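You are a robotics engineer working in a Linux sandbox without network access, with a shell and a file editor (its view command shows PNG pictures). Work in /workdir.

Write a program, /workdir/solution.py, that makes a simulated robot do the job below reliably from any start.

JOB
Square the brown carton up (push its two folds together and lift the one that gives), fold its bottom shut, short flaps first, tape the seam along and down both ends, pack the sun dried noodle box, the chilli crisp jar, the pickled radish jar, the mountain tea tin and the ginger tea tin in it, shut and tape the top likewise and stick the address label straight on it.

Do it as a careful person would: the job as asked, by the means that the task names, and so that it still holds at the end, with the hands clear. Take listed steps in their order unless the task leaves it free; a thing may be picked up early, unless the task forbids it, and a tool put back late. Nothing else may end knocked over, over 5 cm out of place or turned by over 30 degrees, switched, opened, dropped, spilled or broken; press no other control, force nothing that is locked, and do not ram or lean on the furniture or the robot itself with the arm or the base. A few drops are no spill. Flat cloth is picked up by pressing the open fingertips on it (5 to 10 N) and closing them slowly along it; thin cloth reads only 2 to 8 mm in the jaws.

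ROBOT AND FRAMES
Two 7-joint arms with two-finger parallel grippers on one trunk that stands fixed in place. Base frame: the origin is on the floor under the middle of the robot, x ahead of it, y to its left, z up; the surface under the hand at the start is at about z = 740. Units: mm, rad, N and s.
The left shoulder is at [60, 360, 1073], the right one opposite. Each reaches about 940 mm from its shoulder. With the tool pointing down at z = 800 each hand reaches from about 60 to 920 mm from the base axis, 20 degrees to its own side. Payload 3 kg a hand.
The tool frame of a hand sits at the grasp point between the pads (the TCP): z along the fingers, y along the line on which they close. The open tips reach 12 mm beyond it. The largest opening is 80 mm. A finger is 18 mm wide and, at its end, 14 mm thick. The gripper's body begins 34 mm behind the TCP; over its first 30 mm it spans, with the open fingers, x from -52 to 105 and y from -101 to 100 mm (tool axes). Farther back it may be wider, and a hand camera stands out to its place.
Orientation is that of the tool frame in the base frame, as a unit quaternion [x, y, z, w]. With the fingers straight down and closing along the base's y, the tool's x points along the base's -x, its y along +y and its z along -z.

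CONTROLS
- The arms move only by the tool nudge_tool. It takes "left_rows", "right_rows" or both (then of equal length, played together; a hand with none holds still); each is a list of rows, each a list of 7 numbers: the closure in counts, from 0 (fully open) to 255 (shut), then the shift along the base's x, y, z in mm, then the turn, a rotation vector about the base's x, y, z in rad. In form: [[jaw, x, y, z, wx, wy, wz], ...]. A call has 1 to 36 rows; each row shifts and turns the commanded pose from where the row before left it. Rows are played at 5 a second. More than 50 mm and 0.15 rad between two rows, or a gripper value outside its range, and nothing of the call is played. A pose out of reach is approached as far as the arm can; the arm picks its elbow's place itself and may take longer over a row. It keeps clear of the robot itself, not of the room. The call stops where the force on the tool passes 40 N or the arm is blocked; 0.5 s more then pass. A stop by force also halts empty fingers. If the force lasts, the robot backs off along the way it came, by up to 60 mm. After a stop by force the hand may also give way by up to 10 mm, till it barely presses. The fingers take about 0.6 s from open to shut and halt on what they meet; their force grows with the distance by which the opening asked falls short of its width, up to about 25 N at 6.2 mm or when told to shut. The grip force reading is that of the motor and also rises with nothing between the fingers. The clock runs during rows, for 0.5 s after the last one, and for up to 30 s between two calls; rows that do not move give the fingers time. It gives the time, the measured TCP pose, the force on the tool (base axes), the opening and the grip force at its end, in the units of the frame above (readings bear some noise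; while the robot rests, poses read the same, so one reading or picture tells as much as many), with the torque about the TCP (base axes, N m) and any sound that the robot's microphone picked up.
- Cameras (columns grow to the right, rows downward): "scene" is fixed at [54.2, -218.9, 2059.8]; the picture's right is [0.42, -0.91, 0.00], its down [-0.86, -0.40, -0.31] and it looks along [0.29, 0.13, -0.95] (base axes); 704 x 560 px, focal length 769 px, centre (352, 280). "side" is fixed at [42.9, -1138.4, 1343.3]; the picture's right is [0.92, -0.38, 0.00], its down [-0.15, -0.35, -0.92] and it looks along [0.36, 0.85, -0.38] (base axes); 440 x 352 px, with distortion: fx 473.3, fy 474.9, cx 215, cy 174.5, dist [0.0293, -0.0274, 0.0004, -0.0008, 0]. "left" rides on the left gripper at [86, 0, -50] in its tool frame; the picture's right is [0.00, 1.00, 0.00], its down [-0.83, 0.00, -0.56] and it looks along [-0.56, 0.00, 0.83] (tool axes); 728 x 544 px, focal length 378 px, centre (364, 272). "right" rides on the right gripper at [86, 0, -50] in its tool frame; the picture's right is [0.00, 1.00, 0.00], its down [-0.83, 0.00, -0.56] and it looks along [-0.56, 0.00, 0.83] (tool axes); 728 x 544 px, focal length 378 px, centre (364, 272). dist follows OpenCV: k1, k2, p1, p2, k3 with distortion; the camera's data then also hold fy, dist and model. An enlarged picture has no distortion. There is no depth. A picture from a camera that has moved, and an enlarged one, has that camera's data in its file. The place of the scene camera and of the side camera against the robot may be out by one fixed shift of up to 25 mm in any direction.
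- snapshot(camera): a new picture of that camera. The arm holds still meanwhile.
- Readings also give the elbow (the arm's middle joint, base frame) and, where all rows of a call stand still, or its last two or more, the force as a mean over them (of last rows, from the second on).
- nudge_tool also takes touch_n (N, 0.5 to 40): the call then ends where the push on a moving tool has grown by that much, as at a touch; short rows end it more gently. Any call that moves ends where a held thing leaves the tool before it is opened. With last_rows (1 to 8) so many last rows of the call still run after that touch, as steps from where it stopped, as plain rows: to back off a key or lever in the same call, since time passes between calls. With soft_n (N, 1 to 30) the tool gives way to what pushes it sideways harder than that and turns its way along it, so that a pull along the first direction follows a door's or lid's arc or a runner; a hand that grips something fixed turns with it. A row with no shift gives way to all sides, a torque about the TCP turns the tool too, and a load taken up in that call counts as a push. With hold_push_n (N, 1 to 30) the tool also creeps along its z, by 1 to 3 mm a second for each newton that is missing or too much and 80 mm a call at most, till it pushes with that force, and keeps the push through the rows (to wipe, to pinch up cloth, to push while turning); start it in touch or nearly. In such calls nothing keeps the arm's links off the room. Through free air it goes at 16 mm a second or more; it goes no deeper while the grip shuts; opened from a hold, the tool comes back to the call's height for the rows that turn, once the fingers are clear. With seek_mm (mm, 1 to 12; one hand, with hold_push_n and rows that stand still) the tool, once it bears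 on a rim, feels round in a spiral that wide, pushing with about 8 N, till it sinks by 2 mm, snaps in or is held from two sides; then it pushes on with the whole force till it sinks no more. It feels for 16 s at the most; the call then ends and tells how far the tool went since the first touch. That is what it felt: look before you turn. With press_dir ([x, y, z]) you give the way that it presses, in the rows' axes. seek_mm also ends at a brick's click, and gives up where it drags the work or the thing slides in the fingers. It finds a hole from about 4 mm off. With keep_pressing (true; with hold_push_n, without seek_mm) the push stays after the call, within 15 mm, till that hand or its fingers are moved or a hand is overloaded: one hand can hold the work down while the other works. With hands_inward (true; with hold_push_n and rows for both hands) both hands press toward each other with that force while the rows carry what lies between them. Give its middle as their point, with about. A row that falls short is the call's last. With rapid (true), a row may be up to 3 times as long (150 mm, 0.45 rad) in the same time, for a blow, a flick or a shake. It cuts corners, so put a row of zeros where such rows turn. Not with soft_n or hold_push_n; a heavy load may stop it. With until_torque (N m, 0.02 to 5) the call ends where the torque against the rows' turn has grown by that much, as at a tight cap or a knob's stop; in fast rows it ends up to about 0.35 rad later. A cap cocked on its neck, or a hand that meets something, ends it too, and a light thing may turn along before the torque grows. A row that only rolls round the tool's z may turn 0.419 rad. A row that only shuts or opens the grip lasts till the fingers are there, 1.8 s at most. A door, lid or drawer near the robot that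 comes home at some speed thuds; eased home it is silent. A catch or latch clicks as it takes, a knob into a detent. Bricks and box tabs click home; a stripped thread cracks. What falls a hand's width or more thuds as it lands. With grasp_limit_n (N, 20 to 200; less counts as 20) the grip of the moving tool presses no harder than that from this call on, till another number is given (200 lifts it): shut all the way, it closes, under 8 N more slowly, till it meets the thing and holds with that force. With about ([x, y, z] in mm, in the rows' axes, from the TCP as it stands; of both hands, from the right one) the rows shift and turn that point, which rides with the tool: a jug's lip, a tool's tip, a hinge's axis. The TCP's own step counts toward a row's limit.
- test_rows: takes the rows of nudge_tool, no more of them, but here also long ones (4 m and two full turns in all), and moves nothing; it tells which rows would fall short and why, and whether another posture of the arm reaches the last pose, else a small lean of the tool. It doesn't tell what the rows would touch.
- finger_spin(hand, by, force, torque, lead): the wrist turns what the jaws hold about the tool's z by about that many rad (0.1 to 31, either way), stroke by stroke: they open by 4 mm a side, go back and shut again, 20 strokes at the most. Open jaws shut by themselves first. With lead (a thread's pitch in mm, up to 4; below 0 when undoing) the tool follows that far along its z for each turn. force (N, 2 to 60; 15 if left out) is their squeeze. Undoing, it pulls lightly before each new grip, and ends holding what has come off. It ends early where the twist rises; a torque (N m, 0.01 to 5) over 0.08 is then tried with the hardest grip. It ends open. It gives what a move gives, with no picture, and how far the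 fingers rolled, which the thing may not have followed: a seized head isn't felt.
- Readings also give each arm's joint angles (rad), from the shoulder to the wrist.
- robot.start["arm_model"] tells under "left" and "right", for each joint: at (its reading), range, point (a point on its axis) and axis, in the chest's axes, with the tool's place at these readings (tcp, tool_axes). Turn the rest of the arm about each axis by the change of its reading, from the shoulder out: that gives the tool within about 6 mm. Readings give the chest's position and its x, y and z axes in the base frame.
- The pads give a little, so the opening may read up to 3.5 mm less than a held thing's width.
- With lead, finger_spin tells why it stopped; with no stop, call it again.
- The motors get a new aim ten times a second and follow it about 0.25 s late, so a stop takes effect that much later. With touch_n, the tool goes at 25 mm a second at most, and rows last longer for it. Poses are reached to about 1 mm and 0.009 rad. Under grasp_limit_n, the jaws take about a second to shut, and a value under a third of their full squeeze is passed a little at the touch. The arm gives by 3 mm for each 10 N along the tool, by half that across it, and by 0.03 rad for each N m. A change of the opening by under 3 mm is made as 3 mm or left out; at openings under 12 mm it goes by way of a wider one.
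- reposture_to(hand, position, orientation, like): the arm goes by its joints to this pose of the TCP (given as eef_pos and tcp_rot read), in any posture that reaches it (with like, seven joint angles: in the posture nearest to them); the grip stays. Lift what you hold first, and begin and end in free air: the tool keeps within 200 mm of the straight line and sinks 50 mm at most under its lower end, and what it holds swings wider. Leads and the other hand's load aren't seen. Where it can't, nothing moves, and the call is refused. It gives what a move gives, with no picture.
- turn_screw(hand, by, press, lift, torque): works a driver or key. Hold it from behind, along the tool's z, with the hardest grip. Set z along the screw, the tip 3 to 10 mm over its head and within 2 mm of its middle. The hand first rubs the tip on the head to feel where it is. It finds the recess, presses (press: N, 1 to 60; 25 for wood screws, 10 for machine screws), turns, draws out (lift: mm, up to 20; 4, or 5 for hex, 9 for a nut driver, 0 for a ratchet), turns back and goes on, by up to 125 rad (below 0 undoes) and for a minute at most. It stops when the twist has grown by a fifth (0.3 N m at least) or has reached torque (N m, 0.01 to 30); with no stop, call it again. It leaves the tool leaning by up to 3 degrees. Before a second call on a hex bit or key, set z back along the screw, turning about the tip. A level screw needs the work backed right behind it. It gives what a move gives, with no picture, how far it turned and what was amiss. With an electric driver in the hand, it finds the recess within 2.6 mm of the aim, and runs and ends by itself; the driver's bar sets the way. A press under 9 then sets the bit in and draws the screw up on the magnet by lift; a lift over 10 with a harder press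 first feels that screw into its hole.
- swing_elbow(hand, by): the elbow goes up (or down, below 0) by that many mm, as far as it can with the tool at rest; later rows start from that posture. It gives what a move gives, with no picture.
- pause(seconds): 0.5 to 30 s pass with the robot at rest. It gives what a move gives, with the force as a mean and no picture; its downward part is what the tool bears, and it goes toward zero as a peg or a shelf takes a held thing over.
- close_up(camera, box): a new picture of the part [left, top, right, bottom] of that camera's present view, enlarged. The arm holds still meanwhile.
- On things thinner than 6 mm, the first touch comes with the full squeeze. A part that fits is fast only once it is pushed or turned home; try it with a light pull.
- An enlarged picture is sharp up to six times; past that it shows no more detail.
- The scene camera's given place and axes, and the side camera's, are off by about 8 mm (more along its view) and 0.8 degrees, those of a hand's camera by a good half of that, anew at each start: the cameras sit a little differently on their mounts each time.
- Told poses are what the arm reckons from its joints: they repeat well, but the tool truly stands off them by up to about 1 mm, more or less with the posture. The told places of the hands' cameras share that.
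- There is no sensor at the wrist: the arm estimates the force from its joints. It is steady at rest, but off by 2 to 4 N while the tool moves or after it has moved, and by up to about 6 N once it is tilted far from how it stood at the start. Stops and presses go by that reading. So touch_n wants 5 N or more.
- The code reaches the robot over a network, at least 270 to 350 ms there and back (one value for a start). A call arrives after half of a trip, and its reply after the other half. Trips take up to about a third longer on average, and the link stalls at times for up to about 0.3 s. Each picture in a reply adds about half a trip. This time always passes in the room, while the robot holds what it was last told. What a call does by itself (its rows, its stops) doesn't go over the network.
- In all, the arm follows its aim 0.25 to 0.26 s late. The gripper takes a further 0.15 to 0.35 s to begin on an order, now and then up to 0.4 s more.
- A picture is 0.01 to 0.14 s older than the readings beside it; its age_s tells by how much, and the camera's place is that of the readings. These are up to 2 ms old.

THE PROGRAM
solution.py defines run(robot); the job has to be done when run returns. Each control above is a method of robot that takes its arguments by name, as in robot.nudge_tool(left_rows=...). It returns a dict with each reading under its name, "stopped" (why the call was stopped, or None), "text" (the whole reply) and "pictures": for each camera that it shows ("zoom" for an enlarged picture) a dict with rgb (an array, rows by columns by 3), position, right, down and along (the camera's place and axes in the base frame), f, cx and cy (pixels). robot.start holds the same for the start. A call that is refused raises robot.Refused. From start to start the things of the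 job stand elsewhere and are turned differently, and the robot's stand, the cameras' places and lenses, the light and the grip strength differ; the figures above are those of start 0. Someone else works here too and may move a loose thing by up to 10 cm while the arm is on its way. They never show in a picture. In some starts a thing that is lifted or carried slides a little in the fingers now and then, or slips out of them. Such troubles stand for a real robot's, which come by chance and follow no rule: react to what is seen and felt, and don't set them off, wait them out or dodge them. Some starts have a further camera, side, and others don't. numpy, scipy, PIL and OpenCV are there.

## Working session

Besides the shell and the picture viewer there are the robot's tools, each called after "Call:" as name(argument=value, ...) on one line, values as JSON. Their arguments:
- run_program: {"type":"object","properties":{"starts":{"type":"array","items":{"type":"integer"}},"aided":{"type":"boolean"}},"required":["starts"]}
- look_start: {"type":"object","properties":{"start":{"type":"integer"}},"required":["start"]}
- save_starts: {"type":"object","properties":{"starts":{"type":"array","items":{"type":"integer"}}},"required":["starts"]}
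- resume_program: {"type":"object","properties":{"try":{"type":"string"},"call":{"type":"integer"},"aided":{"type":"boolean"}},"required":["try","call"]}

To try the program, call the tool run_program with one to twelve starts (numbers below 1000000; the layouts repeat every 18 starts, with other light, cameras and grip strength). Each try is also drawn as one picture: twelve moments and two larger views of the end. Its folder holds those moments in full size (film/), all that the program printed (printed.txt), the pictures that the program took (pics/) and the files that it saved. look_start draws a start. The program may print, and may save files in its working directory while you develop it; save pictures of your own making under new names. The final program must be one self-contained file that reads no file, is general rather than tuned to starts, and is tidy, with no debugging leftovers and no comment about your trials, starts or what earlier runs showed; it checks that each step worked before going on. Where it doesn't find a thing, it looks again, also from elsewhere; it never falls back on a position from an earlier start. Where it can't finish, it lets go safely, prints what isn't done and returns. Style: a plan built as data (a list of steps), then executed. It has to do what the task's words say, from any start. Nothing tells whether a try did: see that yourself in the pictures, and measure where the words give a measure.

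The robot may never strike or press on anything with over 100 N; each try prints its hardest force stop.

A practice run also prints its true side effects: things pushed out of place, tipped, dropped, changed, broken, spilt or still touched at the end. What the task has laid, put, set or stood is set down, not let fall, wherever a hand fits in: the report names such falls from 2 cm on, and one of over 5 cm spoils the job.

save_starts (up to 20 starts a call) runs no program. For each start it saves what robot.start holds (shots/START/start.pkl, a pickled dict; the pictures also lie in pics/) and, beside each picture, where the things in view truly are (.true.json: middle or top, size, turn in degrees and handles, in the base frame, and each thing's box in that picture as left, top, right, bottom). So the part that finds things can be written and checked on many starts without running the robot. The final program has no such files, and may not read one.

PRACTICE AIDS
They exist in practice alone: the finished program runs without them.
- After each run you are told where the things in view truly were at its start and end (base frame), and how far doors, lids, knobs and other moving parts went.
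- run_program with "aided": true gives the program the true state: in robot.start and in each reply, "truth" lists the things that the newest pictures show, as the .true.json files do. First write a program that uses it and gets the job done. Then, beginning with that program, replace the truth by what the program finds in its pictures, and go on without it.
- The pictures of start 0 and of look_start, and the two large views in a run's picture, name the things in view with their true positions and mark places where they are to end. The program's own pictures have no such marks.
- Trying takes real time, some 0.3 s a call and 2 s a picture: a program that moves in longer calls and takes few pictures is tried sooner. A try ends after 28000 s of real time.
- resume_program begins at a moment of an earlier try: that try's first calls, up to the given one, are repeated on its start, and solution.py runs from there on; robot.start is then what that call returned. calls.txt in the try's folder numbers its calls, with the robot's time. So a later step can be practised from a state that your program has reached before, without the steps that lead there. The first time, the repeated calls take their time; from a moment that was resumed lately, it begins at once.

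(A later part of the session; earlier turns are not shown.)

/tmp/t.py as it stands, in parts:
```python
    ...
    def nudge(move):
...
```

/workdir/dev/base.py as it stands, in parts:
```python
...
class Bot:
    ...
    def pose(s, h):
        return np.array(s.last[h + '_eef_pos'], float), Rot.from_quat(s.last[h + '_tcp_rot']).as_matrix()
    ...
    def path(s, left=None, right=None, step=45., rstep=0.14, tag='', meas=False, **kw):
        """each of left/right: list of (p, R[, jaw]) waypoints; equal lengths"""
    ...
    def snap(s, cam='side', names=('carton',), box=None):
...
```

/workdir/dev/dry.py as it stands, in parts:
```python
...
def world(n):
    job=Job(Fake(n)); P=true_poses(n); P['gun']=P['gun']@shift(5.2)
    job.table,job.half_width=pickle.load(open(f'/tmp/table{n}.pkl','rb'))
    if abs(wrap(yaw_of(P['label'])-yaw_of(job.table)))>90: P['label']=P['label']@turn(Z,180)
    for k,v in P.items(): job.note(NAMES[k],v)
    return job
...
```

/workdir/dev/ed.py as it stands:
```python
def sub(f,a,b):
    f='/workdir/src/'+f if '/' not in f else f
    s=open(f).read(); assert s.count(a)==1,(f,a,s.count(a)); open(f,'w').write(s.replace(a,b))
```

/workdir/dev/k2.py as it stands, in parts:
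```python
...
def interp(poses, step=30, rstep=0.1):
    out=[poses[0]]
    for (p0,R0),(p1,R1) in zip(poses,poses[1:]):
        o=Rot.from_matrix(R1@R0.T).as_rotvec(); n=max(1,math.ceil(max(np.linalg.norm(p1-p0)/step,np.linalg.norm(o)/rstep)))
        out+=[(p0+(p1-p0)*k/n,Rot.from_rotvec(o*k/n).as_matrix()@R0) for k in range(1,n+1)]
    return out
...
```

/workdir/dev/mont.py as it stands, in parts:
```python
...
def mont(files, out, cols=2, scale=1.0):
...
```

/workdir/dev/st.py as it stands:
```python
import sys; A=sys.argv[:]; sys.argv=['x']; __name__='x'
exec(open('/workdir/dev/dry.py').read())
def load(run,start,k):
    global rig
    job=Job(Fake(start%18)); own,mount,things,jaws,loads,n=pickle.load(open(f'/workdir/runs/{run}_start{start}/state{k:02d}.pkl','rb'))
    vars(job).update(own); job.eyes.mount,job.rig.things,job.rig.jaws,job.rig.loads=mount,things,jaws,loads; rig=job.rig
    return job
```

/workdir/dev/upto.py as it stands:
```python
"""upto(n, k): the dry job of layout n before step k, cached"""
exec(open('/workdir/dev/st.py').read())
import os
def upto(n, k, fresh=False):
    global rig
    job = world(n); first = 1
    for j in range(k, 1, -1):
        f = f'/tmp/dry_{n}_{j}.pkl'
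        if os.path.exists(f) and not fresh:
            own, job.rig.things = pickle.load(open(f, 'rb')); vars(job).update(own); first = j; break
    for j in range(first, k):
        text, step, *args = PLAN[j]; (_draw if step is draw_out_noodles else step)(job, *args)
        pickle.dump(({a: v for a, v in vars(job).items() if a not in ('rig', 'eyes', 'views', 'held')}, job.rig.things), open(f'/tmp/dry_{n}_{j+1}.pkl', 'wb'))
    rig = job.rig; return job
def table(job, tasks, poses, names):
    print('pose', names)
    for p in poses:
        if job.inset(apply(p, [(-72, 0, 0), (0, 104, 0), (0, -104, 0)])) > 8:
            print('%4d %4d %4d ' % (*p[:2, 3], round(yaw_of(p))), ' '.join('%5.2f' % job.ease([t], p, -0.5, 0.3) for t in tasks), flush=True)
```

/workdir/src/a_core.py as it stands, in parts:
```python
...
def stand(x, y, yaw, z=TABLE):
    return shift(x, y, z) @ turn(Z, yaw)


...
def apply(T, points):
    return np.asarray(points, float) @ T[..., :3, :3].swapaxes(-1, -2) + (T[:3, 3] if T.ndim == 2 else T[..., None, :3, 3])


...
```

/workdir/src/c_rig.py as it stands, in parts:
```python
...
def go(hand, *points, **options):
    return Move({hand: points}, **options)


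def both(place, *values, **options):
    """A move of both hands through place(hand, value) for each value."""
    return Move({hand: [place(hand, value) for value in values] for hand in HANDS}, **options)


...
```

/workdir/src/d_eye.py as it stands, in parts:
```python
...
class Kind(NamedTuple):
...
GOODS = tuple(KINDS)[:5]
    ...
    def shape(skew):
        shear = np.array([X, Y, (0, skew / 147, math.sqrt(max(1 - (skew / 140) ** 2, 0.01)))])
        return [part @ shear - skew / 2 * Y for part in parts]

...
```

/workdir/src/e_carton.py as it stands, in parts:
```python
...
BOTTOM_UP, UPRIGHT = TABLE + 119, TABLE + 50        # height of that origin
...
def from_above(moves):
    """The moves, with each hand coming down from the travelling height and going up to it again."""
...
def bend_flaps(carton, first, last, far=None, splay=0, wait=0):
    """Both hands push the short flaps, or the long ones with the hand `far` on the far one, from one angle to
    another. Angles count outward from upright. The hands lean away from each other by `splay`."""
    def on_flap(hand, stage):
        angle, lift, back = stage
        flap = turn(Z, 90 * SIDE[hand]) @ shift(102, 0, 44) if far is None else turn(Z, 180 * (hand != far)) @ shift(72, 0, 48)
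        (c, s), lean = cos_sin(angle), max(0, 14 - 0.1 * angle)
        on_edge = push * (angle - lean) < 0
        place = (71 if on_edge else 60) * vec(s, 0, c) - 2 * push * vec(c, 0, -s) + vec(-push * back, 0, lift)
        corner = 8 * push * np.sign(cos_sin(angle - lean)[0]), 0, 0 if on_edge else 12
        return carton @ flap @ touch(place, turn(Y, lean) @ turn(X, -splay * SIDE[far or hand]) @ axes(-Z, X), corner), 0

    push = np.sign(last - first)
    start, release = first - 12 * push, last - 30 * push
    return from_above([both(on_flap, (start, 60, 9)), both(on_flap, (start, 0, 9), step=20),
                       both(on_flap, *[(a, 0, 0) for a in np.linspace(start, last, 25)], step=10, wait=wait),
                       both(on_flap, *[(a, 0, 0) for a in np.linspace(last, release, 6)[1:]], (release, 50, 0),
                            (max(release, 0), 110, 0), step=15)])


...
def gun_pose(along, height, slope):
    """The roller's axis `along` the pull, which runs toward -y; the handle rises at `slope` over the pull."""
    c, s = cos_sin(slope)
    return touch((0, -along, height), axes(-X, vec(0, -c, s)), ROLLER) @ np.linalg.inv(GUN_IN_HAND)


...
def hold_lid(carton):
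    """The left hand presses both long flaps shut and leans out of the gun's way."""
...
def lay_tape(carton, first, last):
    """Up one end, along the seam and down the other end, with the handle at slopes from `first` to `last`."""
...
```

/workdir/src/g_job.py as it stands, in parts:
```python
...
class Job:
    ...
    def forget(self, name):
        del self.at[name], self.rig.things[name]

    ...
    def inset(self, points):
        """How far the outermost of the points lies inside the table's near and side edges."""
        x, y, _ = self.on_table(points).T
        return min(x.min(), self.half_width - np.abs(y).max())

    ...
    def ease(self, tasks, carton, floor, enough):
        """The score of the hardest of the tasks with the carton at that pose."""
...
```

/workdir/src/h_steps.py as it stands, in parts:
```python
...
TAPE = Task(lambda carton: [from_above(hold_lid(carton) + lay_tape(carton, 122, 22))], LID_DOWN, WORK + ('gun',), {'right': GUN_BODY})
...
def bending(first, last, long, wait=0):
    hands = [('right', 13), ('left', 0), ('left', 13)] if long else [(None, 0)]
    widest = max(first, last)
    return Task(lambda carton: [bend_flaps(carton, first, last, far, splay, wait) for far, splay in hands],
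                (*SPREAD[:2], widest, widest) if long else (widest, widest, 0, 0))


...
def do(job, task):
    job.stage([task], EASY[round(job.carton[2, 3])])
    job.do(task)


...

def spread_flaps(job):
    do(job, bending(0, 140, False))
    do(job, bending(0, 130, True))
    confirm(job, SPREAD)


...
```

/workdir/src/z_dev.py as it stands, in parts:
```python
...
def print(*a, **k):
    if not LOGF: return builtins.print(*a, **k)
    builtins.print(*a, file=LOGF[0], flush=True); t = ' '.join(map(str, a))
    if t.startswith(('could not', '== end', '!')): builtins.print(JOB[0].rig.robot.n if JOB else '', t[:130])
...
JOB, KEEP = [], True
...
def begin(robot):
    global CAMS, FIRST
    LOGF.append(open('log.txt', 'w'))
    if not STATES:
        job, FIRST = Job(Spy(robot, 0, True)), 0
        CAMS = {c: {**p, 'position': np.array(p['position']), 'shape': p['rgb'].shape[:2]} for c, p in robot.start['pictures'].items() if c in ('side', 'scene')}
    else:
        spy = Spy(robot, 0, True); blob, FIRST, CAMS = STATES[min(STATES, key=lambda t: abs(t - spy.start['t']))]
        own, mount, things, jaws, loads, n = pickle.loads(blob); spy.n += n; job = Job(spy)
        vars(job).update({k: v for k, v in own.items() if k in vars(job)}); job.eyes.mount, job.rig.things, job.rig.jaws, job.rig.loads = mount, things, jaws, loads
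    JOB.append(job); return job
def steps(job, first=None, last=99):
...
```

```bash
cd /workdir; export OMP_NUM_THREADS=1; cat > /tmp/t6.py <<'E'
import glob,re
for f in sorted(glob.glob('/workdir/runs/11[0-4]_start*/log.txt')):
    L=open(f).read().split('\n'); pose=''
    for i,l in enumerate(L):
        if ' carton [' in l: pose=' '.join(l.split('->')[1].replace('[','').split()[:3])
        if 'heard: rip' in l and 'heard' not in ''.join(L[i-7:i]):
            seg=[m for m in L[i:i+14] if re.match(r'\s*\d+ [lr] ',m)]
            out=[]
            for m in seg:
                F=re.search(r'F\[(.*?)\] w(\d+)',m); v=list(map(int,F.group(1).split()))
                if ' r ' in m[:7]: out.append('%d/%s%s'%(v[2],F.group(2),'r'*m.count('rip')+'S'*m.count('snap')))
            print(f.split('/')[-2][:3],f.split('start')[1][:2],pose.ljust(20),' '.join(out))
E
python3 /tmp/t6.py
cat > /tmp/t7.py <<'E'
exec(open('/workdir/dev/upto.py').read())
job=world(1); rig=job.rig
for g in GOODS+('flat',): job.forget(g)
for z in (BOTTOM_UP,):
  for x in (400,420,440,460):
    ys=range(-260,-80,25); print('x',x,'y:',list(ys))
    for yaw in (0,-10,-20,-30,-40,-50):
        print('  %3d'%yaw,' '.join('%5.2f%s'%(job.ease([TAPE],p,-0.01,0.5),' ' if job.inset(apply(p, [(-72, 0, 0), (0, 104, 0), (0, -104, 0)])) > 8 else '*') for y in ys for p in [stand(x,y,yaw,z)]))
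E
python3 /tmp/t7.py
```

```text
x 400 y: [-260, -235, -210, -185, -160, -135, -110, -85]
    0 -0.01*  0.02*  0.08*  0.07*  0.06* -0.01* -0.01* -0.01*
  -10  0.07*  0.17*  0.19* -0.01*  0.03*  0.04* -0.01* -0.01*
  -20  0.27*  0.31*  0.25*  0.20*  0.20*  0.18*  0.13* -0.01*
  -30  0.33*  0.36*  0.31*  0.29*  0.30*  0.29*  0.28*  0.24*
  -40  0.36*  0.36*  0.36*  0.36*  0.33*  0.28*  0.24*  0.20*
  -50  0.35*  0.29*  0.23*  0.18*  0.12*  0.07*  0.02* -0.01*
x 420 y: [-260, -235, -210, -185, -160, -135, -110, -85]
    0 -0.01*  0.09*  0.13*  0.05* -0.01* -0.01* -0.01* -0.01*
  -10 -0.01*  0.15*  0.07*  0.03* -0.01* -0.01* -0.01* -0.01*
  -20  0.14*  0.19*  0.11*  0.10*  0.06*  0.00* -0.01* -0.01*
  -30  0.25*  0.22*  0.31*  0.24*  0.24*  0.23*  0.18* -0.01*
  -40  0.36*  0.36*  0.36*  0.36*  0.36*  0.32*  0.30*  0.26*
  -50  0.36*  0.34*  0.28*  0.22*  0.17*  0.12*  0.07*  0.03*
x 440 y: [-260, -235, -210, -185, -160, -135, -110, -85]
    0 -0.01   0.09   0.05  -0.01  -0.01  -0.01  -0.01  -0.01 
  -10 -0.01   0.05  -0.01  -0.01  -0.01  -0.01  -0.01  -0.01 
  -20 -0.01   0.03  -0.00  -0.01  -0.01  -0.01  -0.01  -0.01 
  -30  0.10   0.10   0.10   0.09   0.11  -0.01  -0.01  -0.01 
  -40  0.31   0.35   0.36   0.30   0.32   0.28   0.08  -0.01 
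  -50  0.36*  0.36*  0.32*  0.27*  0.21*  0.17*  0.13*  0.09*
x 460 y: [-260, -235, -210, -185, -160, -135, -110, -85]
    0 -0.01  -0.01  -0.01  -0.01  -0.01  -0.01  -0.01  -0.01 
  -10 -0.01  -0.01  -0.01  -0.01  -0.01  -0.01  -0.01  -0.01 
  -20 -0.01  -0.01  -0.01  -0.01  -0.01  -0.01  -0.01  -0.01 
  -30 -0.01  -0.01  -0.01  -0.01  -0.01  -0.01  -0.01  -0.01 
  -40  0.16   0.14   0.16   0.16  -0.01  -0.01  -0.01  -0.01 
  -50  0.30   0.35   0.35   0.31   0.26   0.22   0.04  -0.01 Traceback (most recent call last):
  File "/tmp/t6.py", line 5, in <module>
    if ' carton [' in l: pose=' '.join(l.split('->')[1].replace('[','').split()[:3])
                                       ~~~~~~~~~~~~~^^^
IndexError: list index out of range
```

```bash
cd /workdir; sed -i "s/if ' carton \[' in l:/if ' carton [' in l and '->' in l:/" /tmp/t6.py; python3 /tmp/t6.py; awk '$1>=368 && $1<=376' runs/114_start97/calls.txt | cut -c1-150
```

```text
111 61                      -3/22rr -6/22 12/22r
111 61                      11/22rrrrr -5/22r -4/22
111 61                      -5/22r -4/22 -3/22rr -4/22rS -8/22
112 55                      -2/23rr -2/22 13/22rr
112 55                      16/22rrrr -2/22r -2/22
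113 72 402.3 -137.1 -22.    -5/23rr -4/22 13/23rr 8/23rrrrr -3/22rr -3/22r 1/23rr -6/23S -3/22
113 73 442.1 -139.5 -38.3   -9/22rr -8/22 10/22r 11/22rrrrr -8/22r -6/22r -5/22rr -7/22S -8/22
113 73 434.6 -204.1 -30.3   -8/22rr -6/22 11/22r 10/22rrrrr -7/22r -1/22rr -4/22rr -6/22 -6/23rS
113 75 425.2 -138.8 -29.1   -5/22rrr -6/22 15/22r 14/22rrrrr -5/22rr -4/22r -4/22rr -3/22S -5/22
113 76 401. -136.4 -22.2    -5/22rrr -5/22 16/22rr 18/22rrrr -4/22rr -5/22r 2/22rr -5/22S -6/22
113 76 416.2 -182. -12.9    -3/22rr -3/22 19/22r 15/22rrrr -2/22rr -5/22 -1/22rrr -3/22S -4/22
113 78 402.8 -135.7 -22.7   -5/23rr -5/22 9/23r 7/23rrrrr -4/22rr -5/22 -4/22rr -4/22S -6/22
113 81 427.6 -138.6 -30.3   -3/22rr -3/22 10/22r 10/22rrrrr -4/22r -2/22 0/22rrr -5/22S -4/22
113 85 403. -132.5 -22.7    -5/22rr -4/22 8/22r 10/22rrrrr -4/22r -4/22r -1/22rr -4/22S -5/22
114 90 401.4 -136.7 -23.2   -5/22rr -5/22 14/22r 15/22rrrrr -4/22r -5/22r -1/22rr -6/22S -5/22
114 91 444.8 -139.1 -40.1   -8/23rr -8/22 6/22r 6/22rrrr -8/22r -7/22 5/24r 19/27 -7/24
114 91 436.7 -136.3 -39.    -7/23rrr -8/22 9/22r 6/22rrrrr -8/22r -6/22 -4/23rr -7/23S -6/23
114 92 423.2 -162. -31.4    -5/22rr -5/22 15/22r 12/22rrrrr -5/22r -4/22 -2/22rr -5/22S -5/22
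114 95 402.4 -160.8 -14.9   -6/22rrr -5/22 18/22rr 16/22rrrr -3/22rr -6/22r -3/22rr -6/22S -6/22
114 96 402.7 -135.7 -22.9   -6/22rr -4/22 14/22r 10/22rrrrr -4/22r -4/22 -2/22rr -3/22S -5/22
114 97 420.9 -138.6 -30.9   -6/22rr -4/22 18/22r -3/22 -3/22 -4/22S -3/22 -5/22
368 812.1 s nudge_tool
369 816.3 s nudge_tool
370 819.6 s nudge_tool
371 824.5 s nudge_tool
372 826.2 s nudge_tool
373 828.3 s nudge_tool
374 829.9 s nudge_tool
375 837.1 s nudge_tool
376 837.5 s close_up
```

```bash
cd /workdir; cat > /tmp/tail.py <<'E'
def run(robot):
    job = begin(robot); rig = job.rig
    moves = lay_tape(job.carton, 122, 22)
    rig.jaws = {'left': 50, 'right': 0}; rig.aim = {'left': hold_lid(job.carton)[-1].ways['left'][-1], 'right': moves[4].ways['right'][-1]}
    cam = 'side' if 'side' in CAMS else 'scene'
    def s(): snap(rig, ('brown', 'gun'), cam, around=job.carton[:3, 3] + 30 * Z, size=260)
    s()
    for m in moves[5:8]: rig.nudge(m)
    s()
    for a in (-76, -66, -50, -30, 0):
        rig.nudge(go('right', job.carton @ gun_pose(a, 60, np.interp(a, (-84, 0), (95, 85))), step=8)); s()
E
python3 dev/mk.py 114:97:10 99 /tmp/tail.py
```

```text
114_start97 call 338 t 752.1 []
```

Call:
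resume_program(try="114_start97", call=371, aided=true)

```text
start 97: the program crashed; ended at 825 s after 0 calls; force stops 0; side effects: gp carton back bottom is still touched; gp carton front bottom is still touched; gp gun is still touched; picture: runs/115_start97/film.png
truly, at the start (base frame, mm): brown carton middle [445.0, -65.0, 742.0], turned -99.0 degrees; sun dried noodle box middle [677.0, -15.0, 760.0], turned -88.0 degrees; brown carton inside top [404.0, -59.0, 813.0], turned -99.0 degrees; chilli crisp jar middle [351.0, 136.0, 772.0], turned -46.0 degrees; pickled radish jar middle [465.0, 120.0, 772.0], turned 9.0 degrees; mountain tea tin middle [454.0, 197.0, 774.0], turned -118.0 degrees; ginger tea tin middle [541.0, 117.0, 774.0], turned -58.0 degrees; address label middle [612.0, 131.0, 815.0], turned -92.0 degrees; brown carton back top flap middle [506.0, -217.0, 751.0], turned to 0.0 degrees (shut 90.0, open 0.0); brown carton right top flap middle [497.0, -246.0, 744.0], turned to -0.0 degrees (shut 90.0, open 0.0); carton leaflet middle [815.0, -158.0, 873.0], turned -90.0 degrees; red tape gun middle [498.0, -395.0, 769.0], turned 4.0 degrees; label feeder middle [645.0, 130.0, 777.0], turned -92.0 degrees; brown carton back wall middle [423.0, -203.0, 751.0], turned to 178.0 degrees (shut 90.0, open 0.0); brown carton right wall middle [418.0, -233.0, 744.0], turned to 2.0 degrees (shut 90.0, open 0.0); brown carton front top flap middle [528.0, -78.0, 742.0], turned to 0.0 degrees (shut 90.0, open 0.0)
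truly, at the end (base frame, mm): brown carton middle [358.0, -105.0, 859.0], turned -121.0 degrees; sun dried noodle box middle [784.0, 216.0, 760.0], turned 180.0 degrees; brown carton inside top [419.0, -143.0, 901.0], turned -121.0 degrees; chilli crisp jar middle [351.0, 136.0, 772.0], turned -46.0 degrees; pickled radish jar middle [503.0, 136.0, 772.0], turned 11.0 degrees; mountain tea tin middle [383.0, 215.0, 774.0], turned -90.0 degrees; ginger tea tin middle [544.0, 215.0, 774.0], turned -90.0 degrees; address label middle [612.0, 131.0, 815.0], turned -92.0 degrees; brown carton right bottom flap middle [385.0, -198.0, 903.0], turned to 90.1 degrees (shut 90.0, open 0.0); red tape gun middle [498.0, -4.0, 1059.0], turned -111.0 degrees; brown carton back bottom flap middle [451.0, -160.0, 907.0], turned to 90.4 degrees (shut 90.0, open 0.0); brown carton front bottom flap middle [388.0, -124.0, 907.0], turned to 90.1 degrees (shut 90.0, open 0.0); brown carton right wall middle [367.0, -229.0, 859.0], turned to 90.5 degrees (shut 90.0, open 0.0); brown carton back wall middle [481.0, -179.0, 859.0], turned to 89.5 degrees (shut 90.0, open 0.0); brown carton left bottom flap middle [455.0, -86.0, 903.0], turned to 90.1 degrees (shut 90.0, open 0.0); brown carton right top flap middle [366.0, -229.0, 779.0], turned to -0.0 degrees (shut 90.0, open 0.0)
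truly, parts that move: brown carton back top flap turns from 90 (shut) to 0 (open) degrees: 0 at the start, 0 to 1.3 on the way, 1 at the end; brown carton right top flap turns from 90 (shut) to 0 (open) degrees: -0 at the start, -0 to -0 on the way, -0 at the end; brown carton back wall turns from 90 (shut) to 0 (open) degrees: 178 at the start, 45 to 178 on the way, 89.5 at the end; brown carton right wall turns from 90 (shut) to 0 (open) degrees: 2 at the start, 2 to 135 on the way, 90.5 at the end; brown carton front top flap turns from 90 (shut) to 0 (open) degrees: 0 at the start, 0 to 1.6 on the way, 1 at the end; brown carton back bottom flap turns from 90 (shut) to 0 (open) degrees: 0 at the start, -1.8 to 90.4 on the way, 90.4 at the end; brown carton right bottom flap turns from 90 (shut) to 0 (open) degrees: -0 at the start, -0 to 111.1 on the way, 90.1 at the end; brown carton front bottom flap turns from 90 (shut) to 0 (open) degrees: 0 at the start, 0 to 90.1 on the way, 90.1 at the end
Traceback (most recent call last):
  File "solution.py", line 2111, in run
    s()
    ~^^
  File "solution.py", line 2110, in s
    def s(): snap(rig, ('brown', 'gun'), cam, around=job.carton[:3, 3] + 30 * Z, size=260)
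             ~~~~^^^^^^^^^^^^^^^^^^^^^^^^^^^^^^^^^^^^^^^^^^^^^^^^^^^^^^^^^^^^^^^^^^^^^^^^^
  File "solution.py", line 2008, in snap
    c = CAMS[cam]; d = vec(*around) - c['position']; z = d @ c['along']
        ~~~~^^^^^
KeyError: 'scene'
```

```bash
cd /workdir; cat > /tmp/e1.py <<'E'
exec(open('/workdir/dev/ed.py').read())
sub('z_dev.py','''    JOB.append(job); return job''','''    for c in () if CAMS else ('side', 'scene'):
        try: p = job.rig.robot.snapshot(camera=c)['pictures'][c]; CAMS[c] = {**p, 'position': np.array(p['position']), 'shape': p['rgb'].shape[:2]}
        except robot.Refused: pass
    JOB.append(job); return job''')
sub('e_carton.py','''    start, release = first - 12 * push, last - 30 * push
    return from_above([both(on_flap, (start, 60, 9)), both(on_flap, (start, 0, 9), step=20),''','''    start, release, room = first - 12 * push, last - 30 * push, 9 * (push < 0 and far is None)
    return from_above([both(on_flap, (start, 60, room)), both(on_flap, (start, 0, room), step=20),''')
sub('h_steps.py','''def spread_flaps(job):
    do(job, bending(0, 140, False))
    do(job, bending(0, 130, True))
''','''def spread_flaps(job):
    for long, last in ((False, 140), (True, 130)):
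        if min(job.flaps[2 * long:][:2]) < 50:
            do(job, bending(0, last, long))
''')
E
python3 /tmp/e1.py; python3 dev/mk.py 114:97:10 99 /tmp/tail.py
```

```text
114_start97 call 338 t 752.1 []
```

Call:
resume_program(try="114_start97", call=371, aided=true)

```text
start 97: the program ran to its end; ended at 843 s after 17 calls; force stops 0; side effects: gp gun is still touched; picture: runs/116_start97/film.png
truly, at the start (base frame, mm): brown carton middle [445.0, -65.0, 742.0], turned -99.0 degrees; sun dried noodle box middle [677.0, -15.0, 760.0], turned -88.0 degrees; brown carton inside top [404.0, -59.0, 813.0], turned -99.0 degrees; chilli crisp jar middle [351.0, 136.0, 772.0], turned -46.0 degrees; pickled radish jar middle [465.0, 120.0, 772.0], turned 9.0 degrees; mountain tea tin middle [454.0, 197.0, 774.0], turned -118.0 degrees; ginger tea tin middle [541.0, 117.0, 774.0], turned -58.0 degrees; address label middle [612.0, 131.0, 815.0], turned -92.0 degrees; brown carton back top flap middle [506.0, -217.0, 751.0], turned to 0.0 degrees (shut 90.0, open 0.0); brown carton right top flap middle [497.0, -246.0, 744.0], turned to -0.0 degrees (shut 90.0, open 0.0); carton leaflet middle [815.0, -158.0, 873.0], turned -90.0 degrees; red tape gun middle [498.0, -395.0, 769.0], turned 4.0 degrees; label feeder middle [645.0, 130.0, 777.0], turned -92.0 degrees; brown carton back wall middle [423.0, -203.0, 751.0], turned to 178.0 degrees (shut 90.0, open 0.0); brown carton right wall middle [418.0, -233.0, 744.0], turned to 2.0 degrees (shut 90.0, open 0.0); brown carton front top flap middle [528.0, -78.0, 742.0], turned to 0.0 degrees (shut 90.0, open 0.0)
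truly, at the end (base frame, mm): brown carton middle [307.0, -196.0, 859.0], turned -121.0 degrees; sun dried noodle box middle [784.0, 216.0, 760.0], turned 180.0 degrees; brown carton inside top [369.0, -233.0, 901.0], turned -121.0 degrees; chilli crisp jar middle [351.0, 136.0, 772.0], turned -46.0 degrees; pickled radish jar middle [503.0, 136.0, 772.0], turned 11.0 degrees; mountain tea tin middle [383.0, 215.0, 774.0], turned -90.0 degrees; ginger tea tin middle [544.0, 215.0, 774.0], turned -90.0 degrees; address label middle [612.0, 131.0, 815.0], turned -92.0 degrees; red tape gun middle [441.0, -103.0, 1059.0], turned 56.0 degrees; brown carton left bottom flap middle [404.0, -176.0, 903.0], turned to 89.7 degrees (shut 90.0, open 0.0); brown carton front bottom flap middle [338.0, -215.0, 907.0], turned to 89.7 degrees (shut 90.0, open 0.0); brown carton left wall middle [422.0, -145.0, 859.0], turned to 90.3 degrees (shut 90.0, open 0.0); brown carton back bottom flap middle [401.0, -251.0, 907.0], turned to 89.7 degrees (shut 90.0, open 0.0); brown carton left top flap middle [422.0, -145.0, 779.0], turned to 0.0 degrees (shut 90.0, open 0.0); brown carton front top flap middle [308.0, -197.0, 775.0], turned to 1.1 degrees (shut 90.0, open 0.0); brown carton right bottom flap middle [335.0, -289.0, 903.0], turned to 89.7 degrees (shut 90.0, open 0.0)
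truly, parts that move: brown carton back top flap turns from 90 (shut) to 0 (open) degrees: 0 at the start, 0 to 0 on the way, 0 at the end; brown carton right top flap turns from 90 (shut) to 0 (open) degrees: -0 at the start, -0 to -0 on the way, -0 at the end; brown carton back wall turns from 90 (shut) to 0 (open) degrees: 178 at the start, 89.5 to 178 on the way, 89.7 at the end; brown carton right wall turns from 90 (shut) to 0 (open) degrees: 2 at the start, 2 to 90.5 on the way, 90.3 at the end; brown carton front top flap turns from 90 (shut) to 0 (open) degrees: 0 at the start, 0 to 1.1 on the way, 1.1 at the end; brown carton right bottom flap turns from 90 (shut) to 0 (open) degrees: 90.1 at the start, 89.7 to 90.1 on the way, 89.7 at the end; brown carton back bottom flap turns from 90 (shut) to 0 (open) degrees: 90.4 at the start, 89.7 to 90.4 on the way, 89.7 at the end; brown carton front bottom flap turns from 90 (shut) to 0 (open) degrees: 90.1 at the start, 89.7 to 90.2 on the way, 89.7 at the end
```

```bash
cd /workdir; sed 's/; brown carton inside[^;]*//; s/; \(back\|front\|left\|right\) [a-z]* -\?[0-9]*//g' runs/116_start97/log.txt | cut -c1-220; ls runs/116_start97/pics/*.png | tr '\n' ' '; cat dev/pic.py
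```

```text
341 SNAP brown carton [358.0, -105.0, 859.0] y-121.0 t90; inside [419.0, -143.0, 901.0] y-121.0 tNone; red tape gun [498.0, -4.0, 1058.0] y-112.0 t90
342 l [ 390 -194  956] F[-2 -1 -1] w50
343 l [ 290 -108  963] F[ 0 -1  0] w50
344 l [303 -46 975] F[-2 -2  1] w50
345 SNAP brown carton [349.0, -125.0, 859.0] y-123.0 t90; inside [409.0, -164.0, 901.0] y-123.0 tNone; red tape gun [496.0, -10.0, 1050.0] y-118.0 t90
346 r [ 484  -31 1094] F[ 2  0 -3] w22
347 SNAP brown carton [347.0, -129.0, 859.0] y-123.0 t90; inside [407.0, -168.0, 901.0] y-123.0 tNone; red tape gun [491.0, -19.0, 1051.0] y-117.0 t90
348 r [ 477  -43 1095] F[ 2  0 -3] w22
349 SNAP brown carton [341.0, -139.0, 859.0] y-122.0 t90; inside [401.0, -177.0, 901.0] y-122.0 tNone; red tape gun [484.0, -29.0, 1052.0] y-116.0 t90
350 r [ 467  -62 1096] F[ 4  1 -3] w22
351 SNAP brown carton [333.0, -153.0, 859.0] y-121.0 t90; inside [394.0, -190.0, 901.0] y-121.0 tNone; red tape gun [474.0, -47.0, 1053.0] y-106.0 t90
352 r [ 452  -86 1097] F[ 2 -1 -5] w22
353 SNAP brown carton [322.0, -172.0, 859.0] y-121.0 t90; inside [384.0, -208.0, 901.0] y-121.0 tNone; red tape gun [461.0, -70.0, 1056.0] y48.0 t90
354 r [ 431 -121 1099] F[ 2 -1 -3] w22
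355 SNAP brown carton [307.0, -196.0, 859.0] y-121.0 t90; inside [369.0, -233.0, 901.0] y-121.0 tNone; red tape gun [441.0, -103.0, 1059.0] y55.0 t90
runs/116_start97/pics/424_side.png runs/116_start97/pics/425_scene.png runs/116_start97/pics/426_zoom.png runs/116_start97/pics/430_zoom.png runs/116_start97/pics/432_zoom.png runs/116_start97/pics/434_zoom.png runs/116_start97/pics/436_zoom.png runs/116_start97/pics/438_zoom.png runs/116_start97/pics/440_zoom.png """pic(run, start, call): the picture file of a call;  CLI: pic.py COLS SCALE run:start:call ..."""
import glob, sys, os
def pic(run, start, call):
    d = f'/workdir/runs/{run}_start{start}'
    calls = [int(l.split()[0]) for l in open(d + '/calls.txt') if l.split()[-1] in ('snapshot', 'close_up')]
    files = [f for f in sorted(glob.glob(d + '/pics/*.png'), key=lambda f: int(os.path.basename(f).split('_')[0])) if not os.path.basename(f).startswith('000')]
    calls = calls[len(calls) - len(files):]
    return files[calls.index(call)]
if __name__ == '__main__':
    sys.path.insert(0, '/workdir/dev'); from mont import mont
    mont([pic(a, b, int(c)) for a, b, c in (s.split(':') for s in sys.argv[3:])], '/workdir/pics/m1.png', int(sys.argv[1]), float(sys.argv[2]))
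```

```bash
cd /workdir; python3 -c "
import sys; sys.path.insert(0,'dev'); from mont import mont
mont(['runs/116_start97/pics/%d_zoom.png'%k for k in (426,430,440)],'pics/m1.png',3,0.7)"
```

```text
(no output)
```

View /workdir/pics/m1.png

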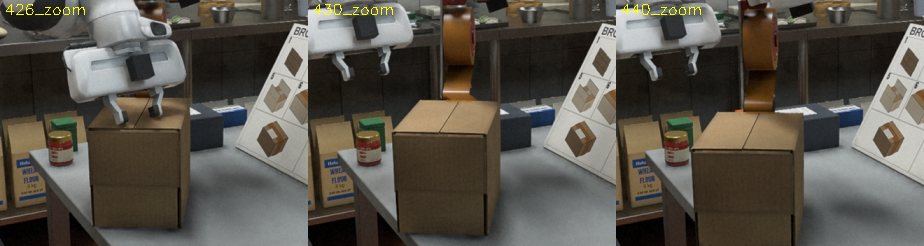

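```bash
cd /workdir; cat > /tmp/t6.py <<'E'
import glob,re,sys,math
for f in sorted(glob.glob('/workdir/runs/%s_start*/log.txt'%sys.argv[1])):
    L=open(f).read().split('\n'); pose=[0,0,0]
    def F(m):
        r=re.search(r'F\[(.*?)\] w(\d+)',m); v=list(map(int,r.group(1).split())); a=math.radians(pose[2])
        return -math.sin(a)*v[0]+math.cos(a)*v[1], v[2], r.group(2)
    for i,l in enumerate(L):
        if ' carton [' in l and '->' in l: pose=list(map(float,l.split('->')[1].replace('[','').split()[:3]))
        if 'heard: rip' in l and 'heard' not in ''.join(L[i-7:i]):
            seg=[m for m in L[i:i+14] if re.match(r'\s*\d+ [lr] ',m)]; b=F(L[i-1])
            print(f.split('/')[-2][:3],f.split('start')[1][:3].strip('/'),'%d,%d,%d'%tuple(pose),' '.join('%3.0f,%2d%s%s'%(F(m)[0]-b[0],F(m)[1]-b[1],'S'*m.count('snap'),'' if int(F(m)[2])<24 else 'w'+F(m)[2]) if ' r ' in m[:7] else 'L%d'%F(m)[1] if F(m)[1]>3 else '' for m in seg))
E
python3 /tmp/t6.py '11[34]'
```

```text
113 72 402,-137,-22   7,-3   1,-2   3,15      4,10  L9   2,-1   3,-1  -9, 3  -4,-4S   2,-1
113 73 442,-139,-38   6,-3   0,-2   2,16      2,17  L8   1,-2  -3, 0  -8, 1  -3,-1S   0,-2
113 73 434,-204,-30   5,-1  -1, 1   3,18      2,17  L5   1, 0  -6, 6 -10, 3  -3, 1  -2, 1S
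113 75 425,-138,-29   6,-1   2,-2   2,19      4,18  L6   1,-1   0, 0  -6, 0  -4, 1S   0,-1
113 76 401,-136,-22   7,-1  -2,-1   3,20      2,22  L9  -1, 0   1,-1 -13, 6  -5,-1S  -1,-2
113 76 416,-182,-12   8, 0  -1, 0   4,22      3,18  L8   2, 1  -0,-2 -14, 2  -5, 0S   1,-1
113 78 402,-135,-22   7,-1   1,-1   3,13      3,11  L6   1, 0   0,-1  -4, 0  -2, 0S   1,-2
113 81 427,-138,-30   5, 1   1, 1   3,14      1,14  L7   1, 0   1, 2  -8, 4  -4,-1S  -0, 0
113 85 403,-132,-22   5,-2   1,-1   2,11      1,13  L8  -0,-1  -0,-1 -12, 2  -6,-1S  -1,-2
114 90 401,-136,-23   8, 0   1, 0   4,19      2,20  L5  -0, 1  -1, 0  -7, 4  -2,-1S  -1, 0
114 91 444,-139,-40   4,-2   0,-2   2,12      2,12  L12   1,-2   2,-1 -13,11w24 -17,25w27   0,-1w24
114 91 436,-136,-39   4,-1   2,-2   4,15      2,12  L8   2,-2   1, 0  -6, 2  -1,-1S   1, 0
114 92 423,-162,-31   4,-3   0,-3   2,17      1,14  L6   1,-3  -1,-2  -9, 0  -5,-3S  -1,-3
114 95 402,-160,-14   7,-2  -1,-1   2,22      2,20  L8  -1, 1  -1,-2 -11, 1  -5,-2S   0,-2
114 96 402,-135,-22   5,-4   0,-2   2,16      2,12  L11   1,-2  -0,-2  -5, 0  -3,-1S   1,-3
114 97 420,-138,-30   5,-2   0, 0  10,22      1, 1   1, 1   0, 0S   0, 1  -1,-1
```

```bash
cd /workdir; export OMP_NUM_THREADS=1; cat > /tmp/tail.py <<'E'
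def run(robot):
    job = begin(robot); rig = job.rig
    job.carton = stand(444.8, -139.1, -40.1, BOTTOM_UP)
    moves = lay_tape(job.carton, 122, 22)
    rig.jaws = {'left': 50, 'right': 0}; rig.aim = {'left': moves[10].ways['left'][-1], 'right': moves[11].ways['right'][-1]}
    print('!', list(CAMS))
    def s():
        snap(rig, ('brown', 'gun'), 'side' if 'side' in CAMS else 'scene', around=apply(job.carton, (0, -110, 60)), size=170)
    s()
    rig.nudge(moves[12]); s()
    for p in ((116, 42, 22), (111, 42, 22), (110, 30, 22), (109, 20, 22), (108, 11, 22), (112, 10, 40)):
        rig.nudge(go('right', job.carton @ gun_pose(*p), step=3)); s()
E
python3 dev/mk.py 114:91:10 99 /tmp/tail.py
cat > /tmp/t8.py <<'E'
exec(open('/workdir/dev/upto.py').read())
n=int(A[1]); job=world(n); rig=job.rig
for g in GOODS+('flat',): job.forget(g)
print({k:v[:2,3].round().tolist() for k,v in job.at.items()})
for z in (BOTTOM_UP,UPRIGHT):
  for yaw in (-60,-75,-90,-105,-120,-135):
    ys=range(-40,250,40); print('z',z,'yaw',yaw,'table y:',list(ys))
    for x in (100,140,180):
        print('  %3d'%x,' '.join('%5.2f'%(job.ease([TAPE],p,-0.3,0.5)) for y in ys for p in [stand(*apply(job.table,(x,y,0))[:2],yaw,z)]),flush=True)
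E
(nohup nice python3 /tmp/t8.py 16 > /tmp/o16.txt 2>&1 &)
```

```text
114_start91 call 395 t 847.1 []
```

Call:
resume_program(try="114_start91", call=558, aided=true)

```text
start 91: the program ran to its end; ended at 1190 s after 17 calls; force stops 0; side effects: gp carton back bottom is still touched; gp carton front bottom is still touched; gp gun is still touched; picture: runs/117_start91/film.png
truly, at the start (base frame, mm): brown carton middle [565.0, -150.0, 742.0], turned -90.0 degrees; sun dried noodle box middle [730.0, -110.0, 760.0], turned -90.0 degrees; brown carton inside top [523.0, -150.0, 813.0], turned -90.0 degrees; chilli crisp jar middle [495.0, 115.0, 772.0], turned -81.0 degrees; pickled radish jar middle [449.0, 25.0, 772.0], turned 164.0 degrees; mountain tea tin middle [408.0, 99.0, 774.0], turned 171.0 degrees; ginger tea tin middle [581.0, 39.0, 774.0], turned 17.0 degrees; address label middle [673.0, 48.0, 815.0], turned -90.0 degrees; brown carton back bottom flap middle [481.0, -290.0, 751.0], turned to 0.0 degrees (shut 90.0, open 0.0); brown carton back wall middle [565.0, -290.0, 751.0], turned to 178.0 degrees (shut 90.0, open 0.0); brown carton front bottom flap middle [481.0, -150.0, 742.0], turned to 0.0 degrees (shut 90.0, open 0.0); brown carton left bottom flap middle [485.0, -120.0, 748.0], turned to 0.0 degrees (shut 90.0, open 0.0); brown carton left wall middle [565.0, -120.0, 748.0], turned to 2.0 degrees (shut 90.0, open 0.0); brown carton back top flap middle [649.0, -290.0, 751.0], turned to 0.0 degrees (shut 90.0, open 0.0); brown carton front top flap middle [649.0, -150.0, 742.0], turned to 0.0 degrees (shut 90.0, open 0.0); brown carton left top flap middle [645.0, -120.0, 748.0], turned to 0.0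 degrees (shut 90.0, open 0.0)
truly, at the end (base frame, mm): brown carton middle [393.0, -86.0, 859.0], turned -129.0 degrees; sun dried noodle box middle [404.0, -456.0, 760.0], turned -90.0 degrees; brown carton inside top [449.0, -131.0, 901.0], turned -129.0 degrees; chilli crisp jar middle [452.0, 107.0, 772.0], turned -80.0 degrees; pickled radish jar middle [414.0, 47.0, 772.0], turned 164.0 degrees; mountain tea tin middle [396.0, 118.0, 774.0], turned -179.0 degrees; ginger tea tin middle [595.0, 116.0, 774.0], turned 1.0 degrees; address label middle [673.0, 48.0, 815.0], turned -90.0 degrees; brown carton left bottom flap middle [494.0, -78.0, 903.0], turned to 90.0 degrees (shut 90.0, open 0.0); brown carton back bottom flap middle [481.0, -148.0, 907.0], turned to 90.3 degrees (shut 90.0, open 0.0); red tape gun middle [326.0, -285.0, 997.0], turned 49.0 degrees; brown carton front bottom flap middle [421.0, -108.0, 907.0], turned to 90.3 degrees (shut 90.0, open 0.0); brown carton left wall middle [515.0, -49.0, 859.0], turned to 92.6 degrees (shut 90.0, open 0.0); brown carton back wall middle [509.0, -171.0, 859.0], turned to 87.4 degrees (shut 90.0, open 0.0); brown carton right bottom flap middle [408.0, -179.0, 903.0], turned to 90.0 degrees (shut 90.0, open 0.0); brown carton left top flap middle [515.0, -49.0, 779.0], turned to 0.0 degrees (shut 90.0, open 0.0)
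truly, parts that move: brown carton back bottom flap turns from 90 (shut) to 0 (open) degrees: 0 at the start, -1.6 to 90.3 on the way, 90.3 at the end; brown carton back wall turns from 90 (shut) to 0 (open) degrees: 178 at the start, 45 to 178 on the way, 87.4 at the end; brown carton front bottom flap turns from 90 (shut) to 0 (open) degrees: 0 at the start, -0.8 to 90.3 on the way, 90.3 at the end; brown carton left bottom flap turns from 90 (shut) to 0 (open) degrees: 0 at the start, 0 to 112.4 on the way, 90 at the end; brown carton left wall turns from 90 (shut) to 0 (open) degrees: 2 at the start, 2 to 135 on the way, 92.6 at the end; brown carton back top flap turns from 90 (shut) to 0 (open) degrees: 0 at the start, -0.6 to 6.9 on the way, 0.6 at the end; brown carton front top flap turns from 90 (shut) to 0 (open) degrees: 0 at the start, 0 to 1.7 on the way, 0.5 at the end; brown carton left top flap turns from 90 (shut) to 0 (open) degrees: 0 at the start, 0 to 0 on the way, 0 at the end
397 ! ['side', 'scene']
```

```bash
cd /workdir; sed 's/brown carton \[[^;]*; //; s/; \(back\|front\|left\|right\) [a-z]* -\?[0-9]*//g' runs/117_start91/log.txt | cut -c1-160; python3 -c "
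import sys,glob; sys.path.insert(0,'dev'); from mont import mont
F=sorted(glob.glob('runs/117_start91/pics/*_zoom.png'))
mont([F[k] for k in (1,3,4,5,6,7)],'pics/m1.png',3,1.0)"; cat /tmp/o16.txt
```

```text
! ['side', 'scene']
398 SNAP back b 90; inside [441.0, -140.0, 901.0] y-129.0 tNone; red tape gun [357.0, -246.0, 1067.0] y49.0 t89
399 r [ 269 -352  999] F[ 1  2 -7] w22
400 SNAP back b 90; inside [441.0, -140.0, 901.0] y-129.0 tNone; red tape gun [297.0, -320.0, 1001.0] y49.0 t89
401 r [ 272 -347  999] F[ 0  0 -7] w22
402 SNAP back b 90; inside [441.0, -141.0, 901.0] y-129.0 tNone; red tape gun [300.0, -315.0, 1001.0] y49.0 t89
403 r [ 274 -346  999] F[-5 -7 -3] w22 heard: rip
404 SNAP back b 90; inside [442.0, -140.0, 901.0] y-129.0 tNone; red tape gun [302.0, -313.0, 1000.0] y49.0 t89
405 r [ 275 -345  990] F[ -7 -11   7] w22
406 SNAP back b 90; inside [445.0, -135.0, 901.0] y-129.0 tNone; red tape gun [303.0, -313.0, 993.0] y49.0 t90
407 r [ 276 -344  980] F[ -7 -11   6] w23
408 SNAP back b 90; inside [449.0, -131.0, 901.0] y-129.0 tNone; red tape gun [303.0, -313.0, 986.0] y49.0 t90
409 r [ 278 -340  968] F[ 1  0 -6] w23
410 SNAP back b 90; inside [449.0, -131.0, 901.0] y-129.0 tNone; red tape gun [305.0, -309.0, 968.0] y49.0 t90
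411 r [ 300 -314 1010] F[ 0  1 -6] w23
412 SNAP back b 90; inside [449.0, -131.0, 901.0] y-129.0 tNone; red tape gun [326.0, -285.0, 997.0] y49.0 t90
{'gun': [1015.0, -257.0], 'leaflet': [974.0, -16.0], 'label': [701.0, 115.0]}
z 859.0 yaw -60 table y: [-40, 0, 40, 80, 120, 160, 200, 240]
  100 -0.30 -0.30 -0.30 -0.30 -0.30 -0.30 -0.30 -0.30
  140 -0.30 -0.30 -0.30 -0.30 -0.30 -0.30 -0.30 -0.30
  180 -0.30 -0.30 -0.30 -0.30 -0.30 -0.30 -0.30 -0.30
z 859.0 yaw -75 table y: [-40, 0, 40, 80, 120, 160, 200, 240]
  100 -0.30 -0.30 -0.30 -0.30 -0.30 -0.30 -0.30 -0.30
  140 -0.30 -0.30 -0.30 -0.30 -0.30 -0.30 -0.30 -0.30
  180 -0.30 -0.30 -0.30 -0.30 -0.30 -0.30 -0.40 -0.43
z 859.0 yaw -90 table y: [-40, 0, 40, 80, 120, 160, 200, 240]
  100 -0.30 -0.30 -0.30 -0.30 -0.30 -0.30 -0.30 -0.26
  140 -0.30 -0.30 -0.30 -0.30 -0.30 -0.30 -0.30 -0.30
  180 -0.30 -0.30 -0.30 -0.30 -0.30 -0.30 -0.30 -0.37
z 859.0 yaw -105 table y: [-40, 0, 40, 80, 120, 160, 200, 240]
  100 -0.30 -0.30 -0.30 -0.30 -0.30 -0.30 -0.30 -0.30
  140 -0.30 -0.30 -0.30 -0.30 -0.30 -0.30 -0.30 -0.30
  180 -0.30 -0.30 -0.30 -0.30 -0.30 -0.30 -0.30 -0.30
z 859.0 yaw -120 table y: [-40, 0, 40, 80, 120, 160, 200, 240]
  100 -0.30 -0.30 -0.30 -0.30 -0.30 -0.30 -0.30 -0.30
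  140 -0.30 -0.30 -0.30 -0.30 -0.30 -0.30 -0.30 -0.30
  180 -0.30 -0.30 -0.30 -0.30 -0.30 -0.30 -0.30 -0.30
z 859.0 yaw -135 table y: [-40, 0, 40, 80, 120, 160, 200, 240]
  100 -0.30 -0.30 -0.30 -0.30 -0.30 -0.30 -0.30 -0.30
  140 -0.30 -0.30 -0.30 -0.30 -0.30 -0.30 -0.30 -0.30
  180 -0.30 -0.30 -0.30 -0.30 -0.30 -0.30 -0.30 -0.30
z 790.0 yaw -60 table y: [-40, 0, 40, 80, 120, 160, 200, 240]
  100 -0.30 -0.30 -0.30 -0.30 -0.30 -0.30 -0.30 -0.30
  140 -0.30 -0.30 -0.30 -0.30 -0.30 -0.30 -0.30 -0.30
  180 -0.30 -0.30 -0.30 -0.30 -0.30 -0.30 -0.30 -0.30
z 790.0 yaw -75 table y: [-40, 0, 40, 80, 120, 160, 200, 240]
  100 -0.30 -0.30 -0.30 -0.30 -0.30 -0.30 -0.30 -0.30
  140 -0.30 -0.30 -0.30 -0.30 -0.30 -0.30 -0.30 -0.30
  180 -0.30 -0.30 -0.30 -0.30 -0.30 -0.30 -0.40 -0.43
z 790.0 yaw -90 table y: [-40, 0, 40, 80, 120, 160, 200, 240]
  100 -0.30 -0.30 -0.30 -0.30 -0.30 -0.30 -0.30 -0.30
  140 -0.30 -0.30 -0.30 -0.30 -0.30 -0.30 -0.30 -0.30
  180 -0.30 -0.30 -0.30 -0.30 -0.30 -0.30 -0.30 -0.37
z 790.0 yaw -105 table y: [-40, 0, 40, 80, 120, 160, 200, 240]
  100 -0.30 -0.30 -0.30 -0.30 -0.30 -0.30 -0.30 -0.30
  140 -0.30 -0.30 -0.30 -0.30 -0.30 -0.30 -0.30 -0.30
  180 -0.30 -0.30 -0.30 -0.30 -0.30 -0.30 -0.30 -0.30
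z 790.0 yaw -120 table y: [-40, 0, 40, 80, 120, 160, 200, 240]
  100 -0.30 -0.30 -0.30 -0.30 -0.30 -0.30 -0.30 -0.30
  140 -0.30 -0.30 -0.30 -0.30 -0.30 -0.30 -0.30 -0.30
  180 -0.30 -0.30 -0.30 -0.30 -0.30 -0.30 -0.30 -0.30
z 790.0 yaw -135 table y: [-40, 0, 40, 80, 120, 160, 200, 240]
  100 -0.30 -0.30 -0.30 -0.30 -0.30 -0.30 -0.30 -0.30
  140 -0.30 -0.30 -0.30 -0.30 -0.30 -0.30 -0.30 -0.30
  180 -0.30 -0.30 -0.30 -0.30 -0.30 -0.30 -0.30 -0.30
```

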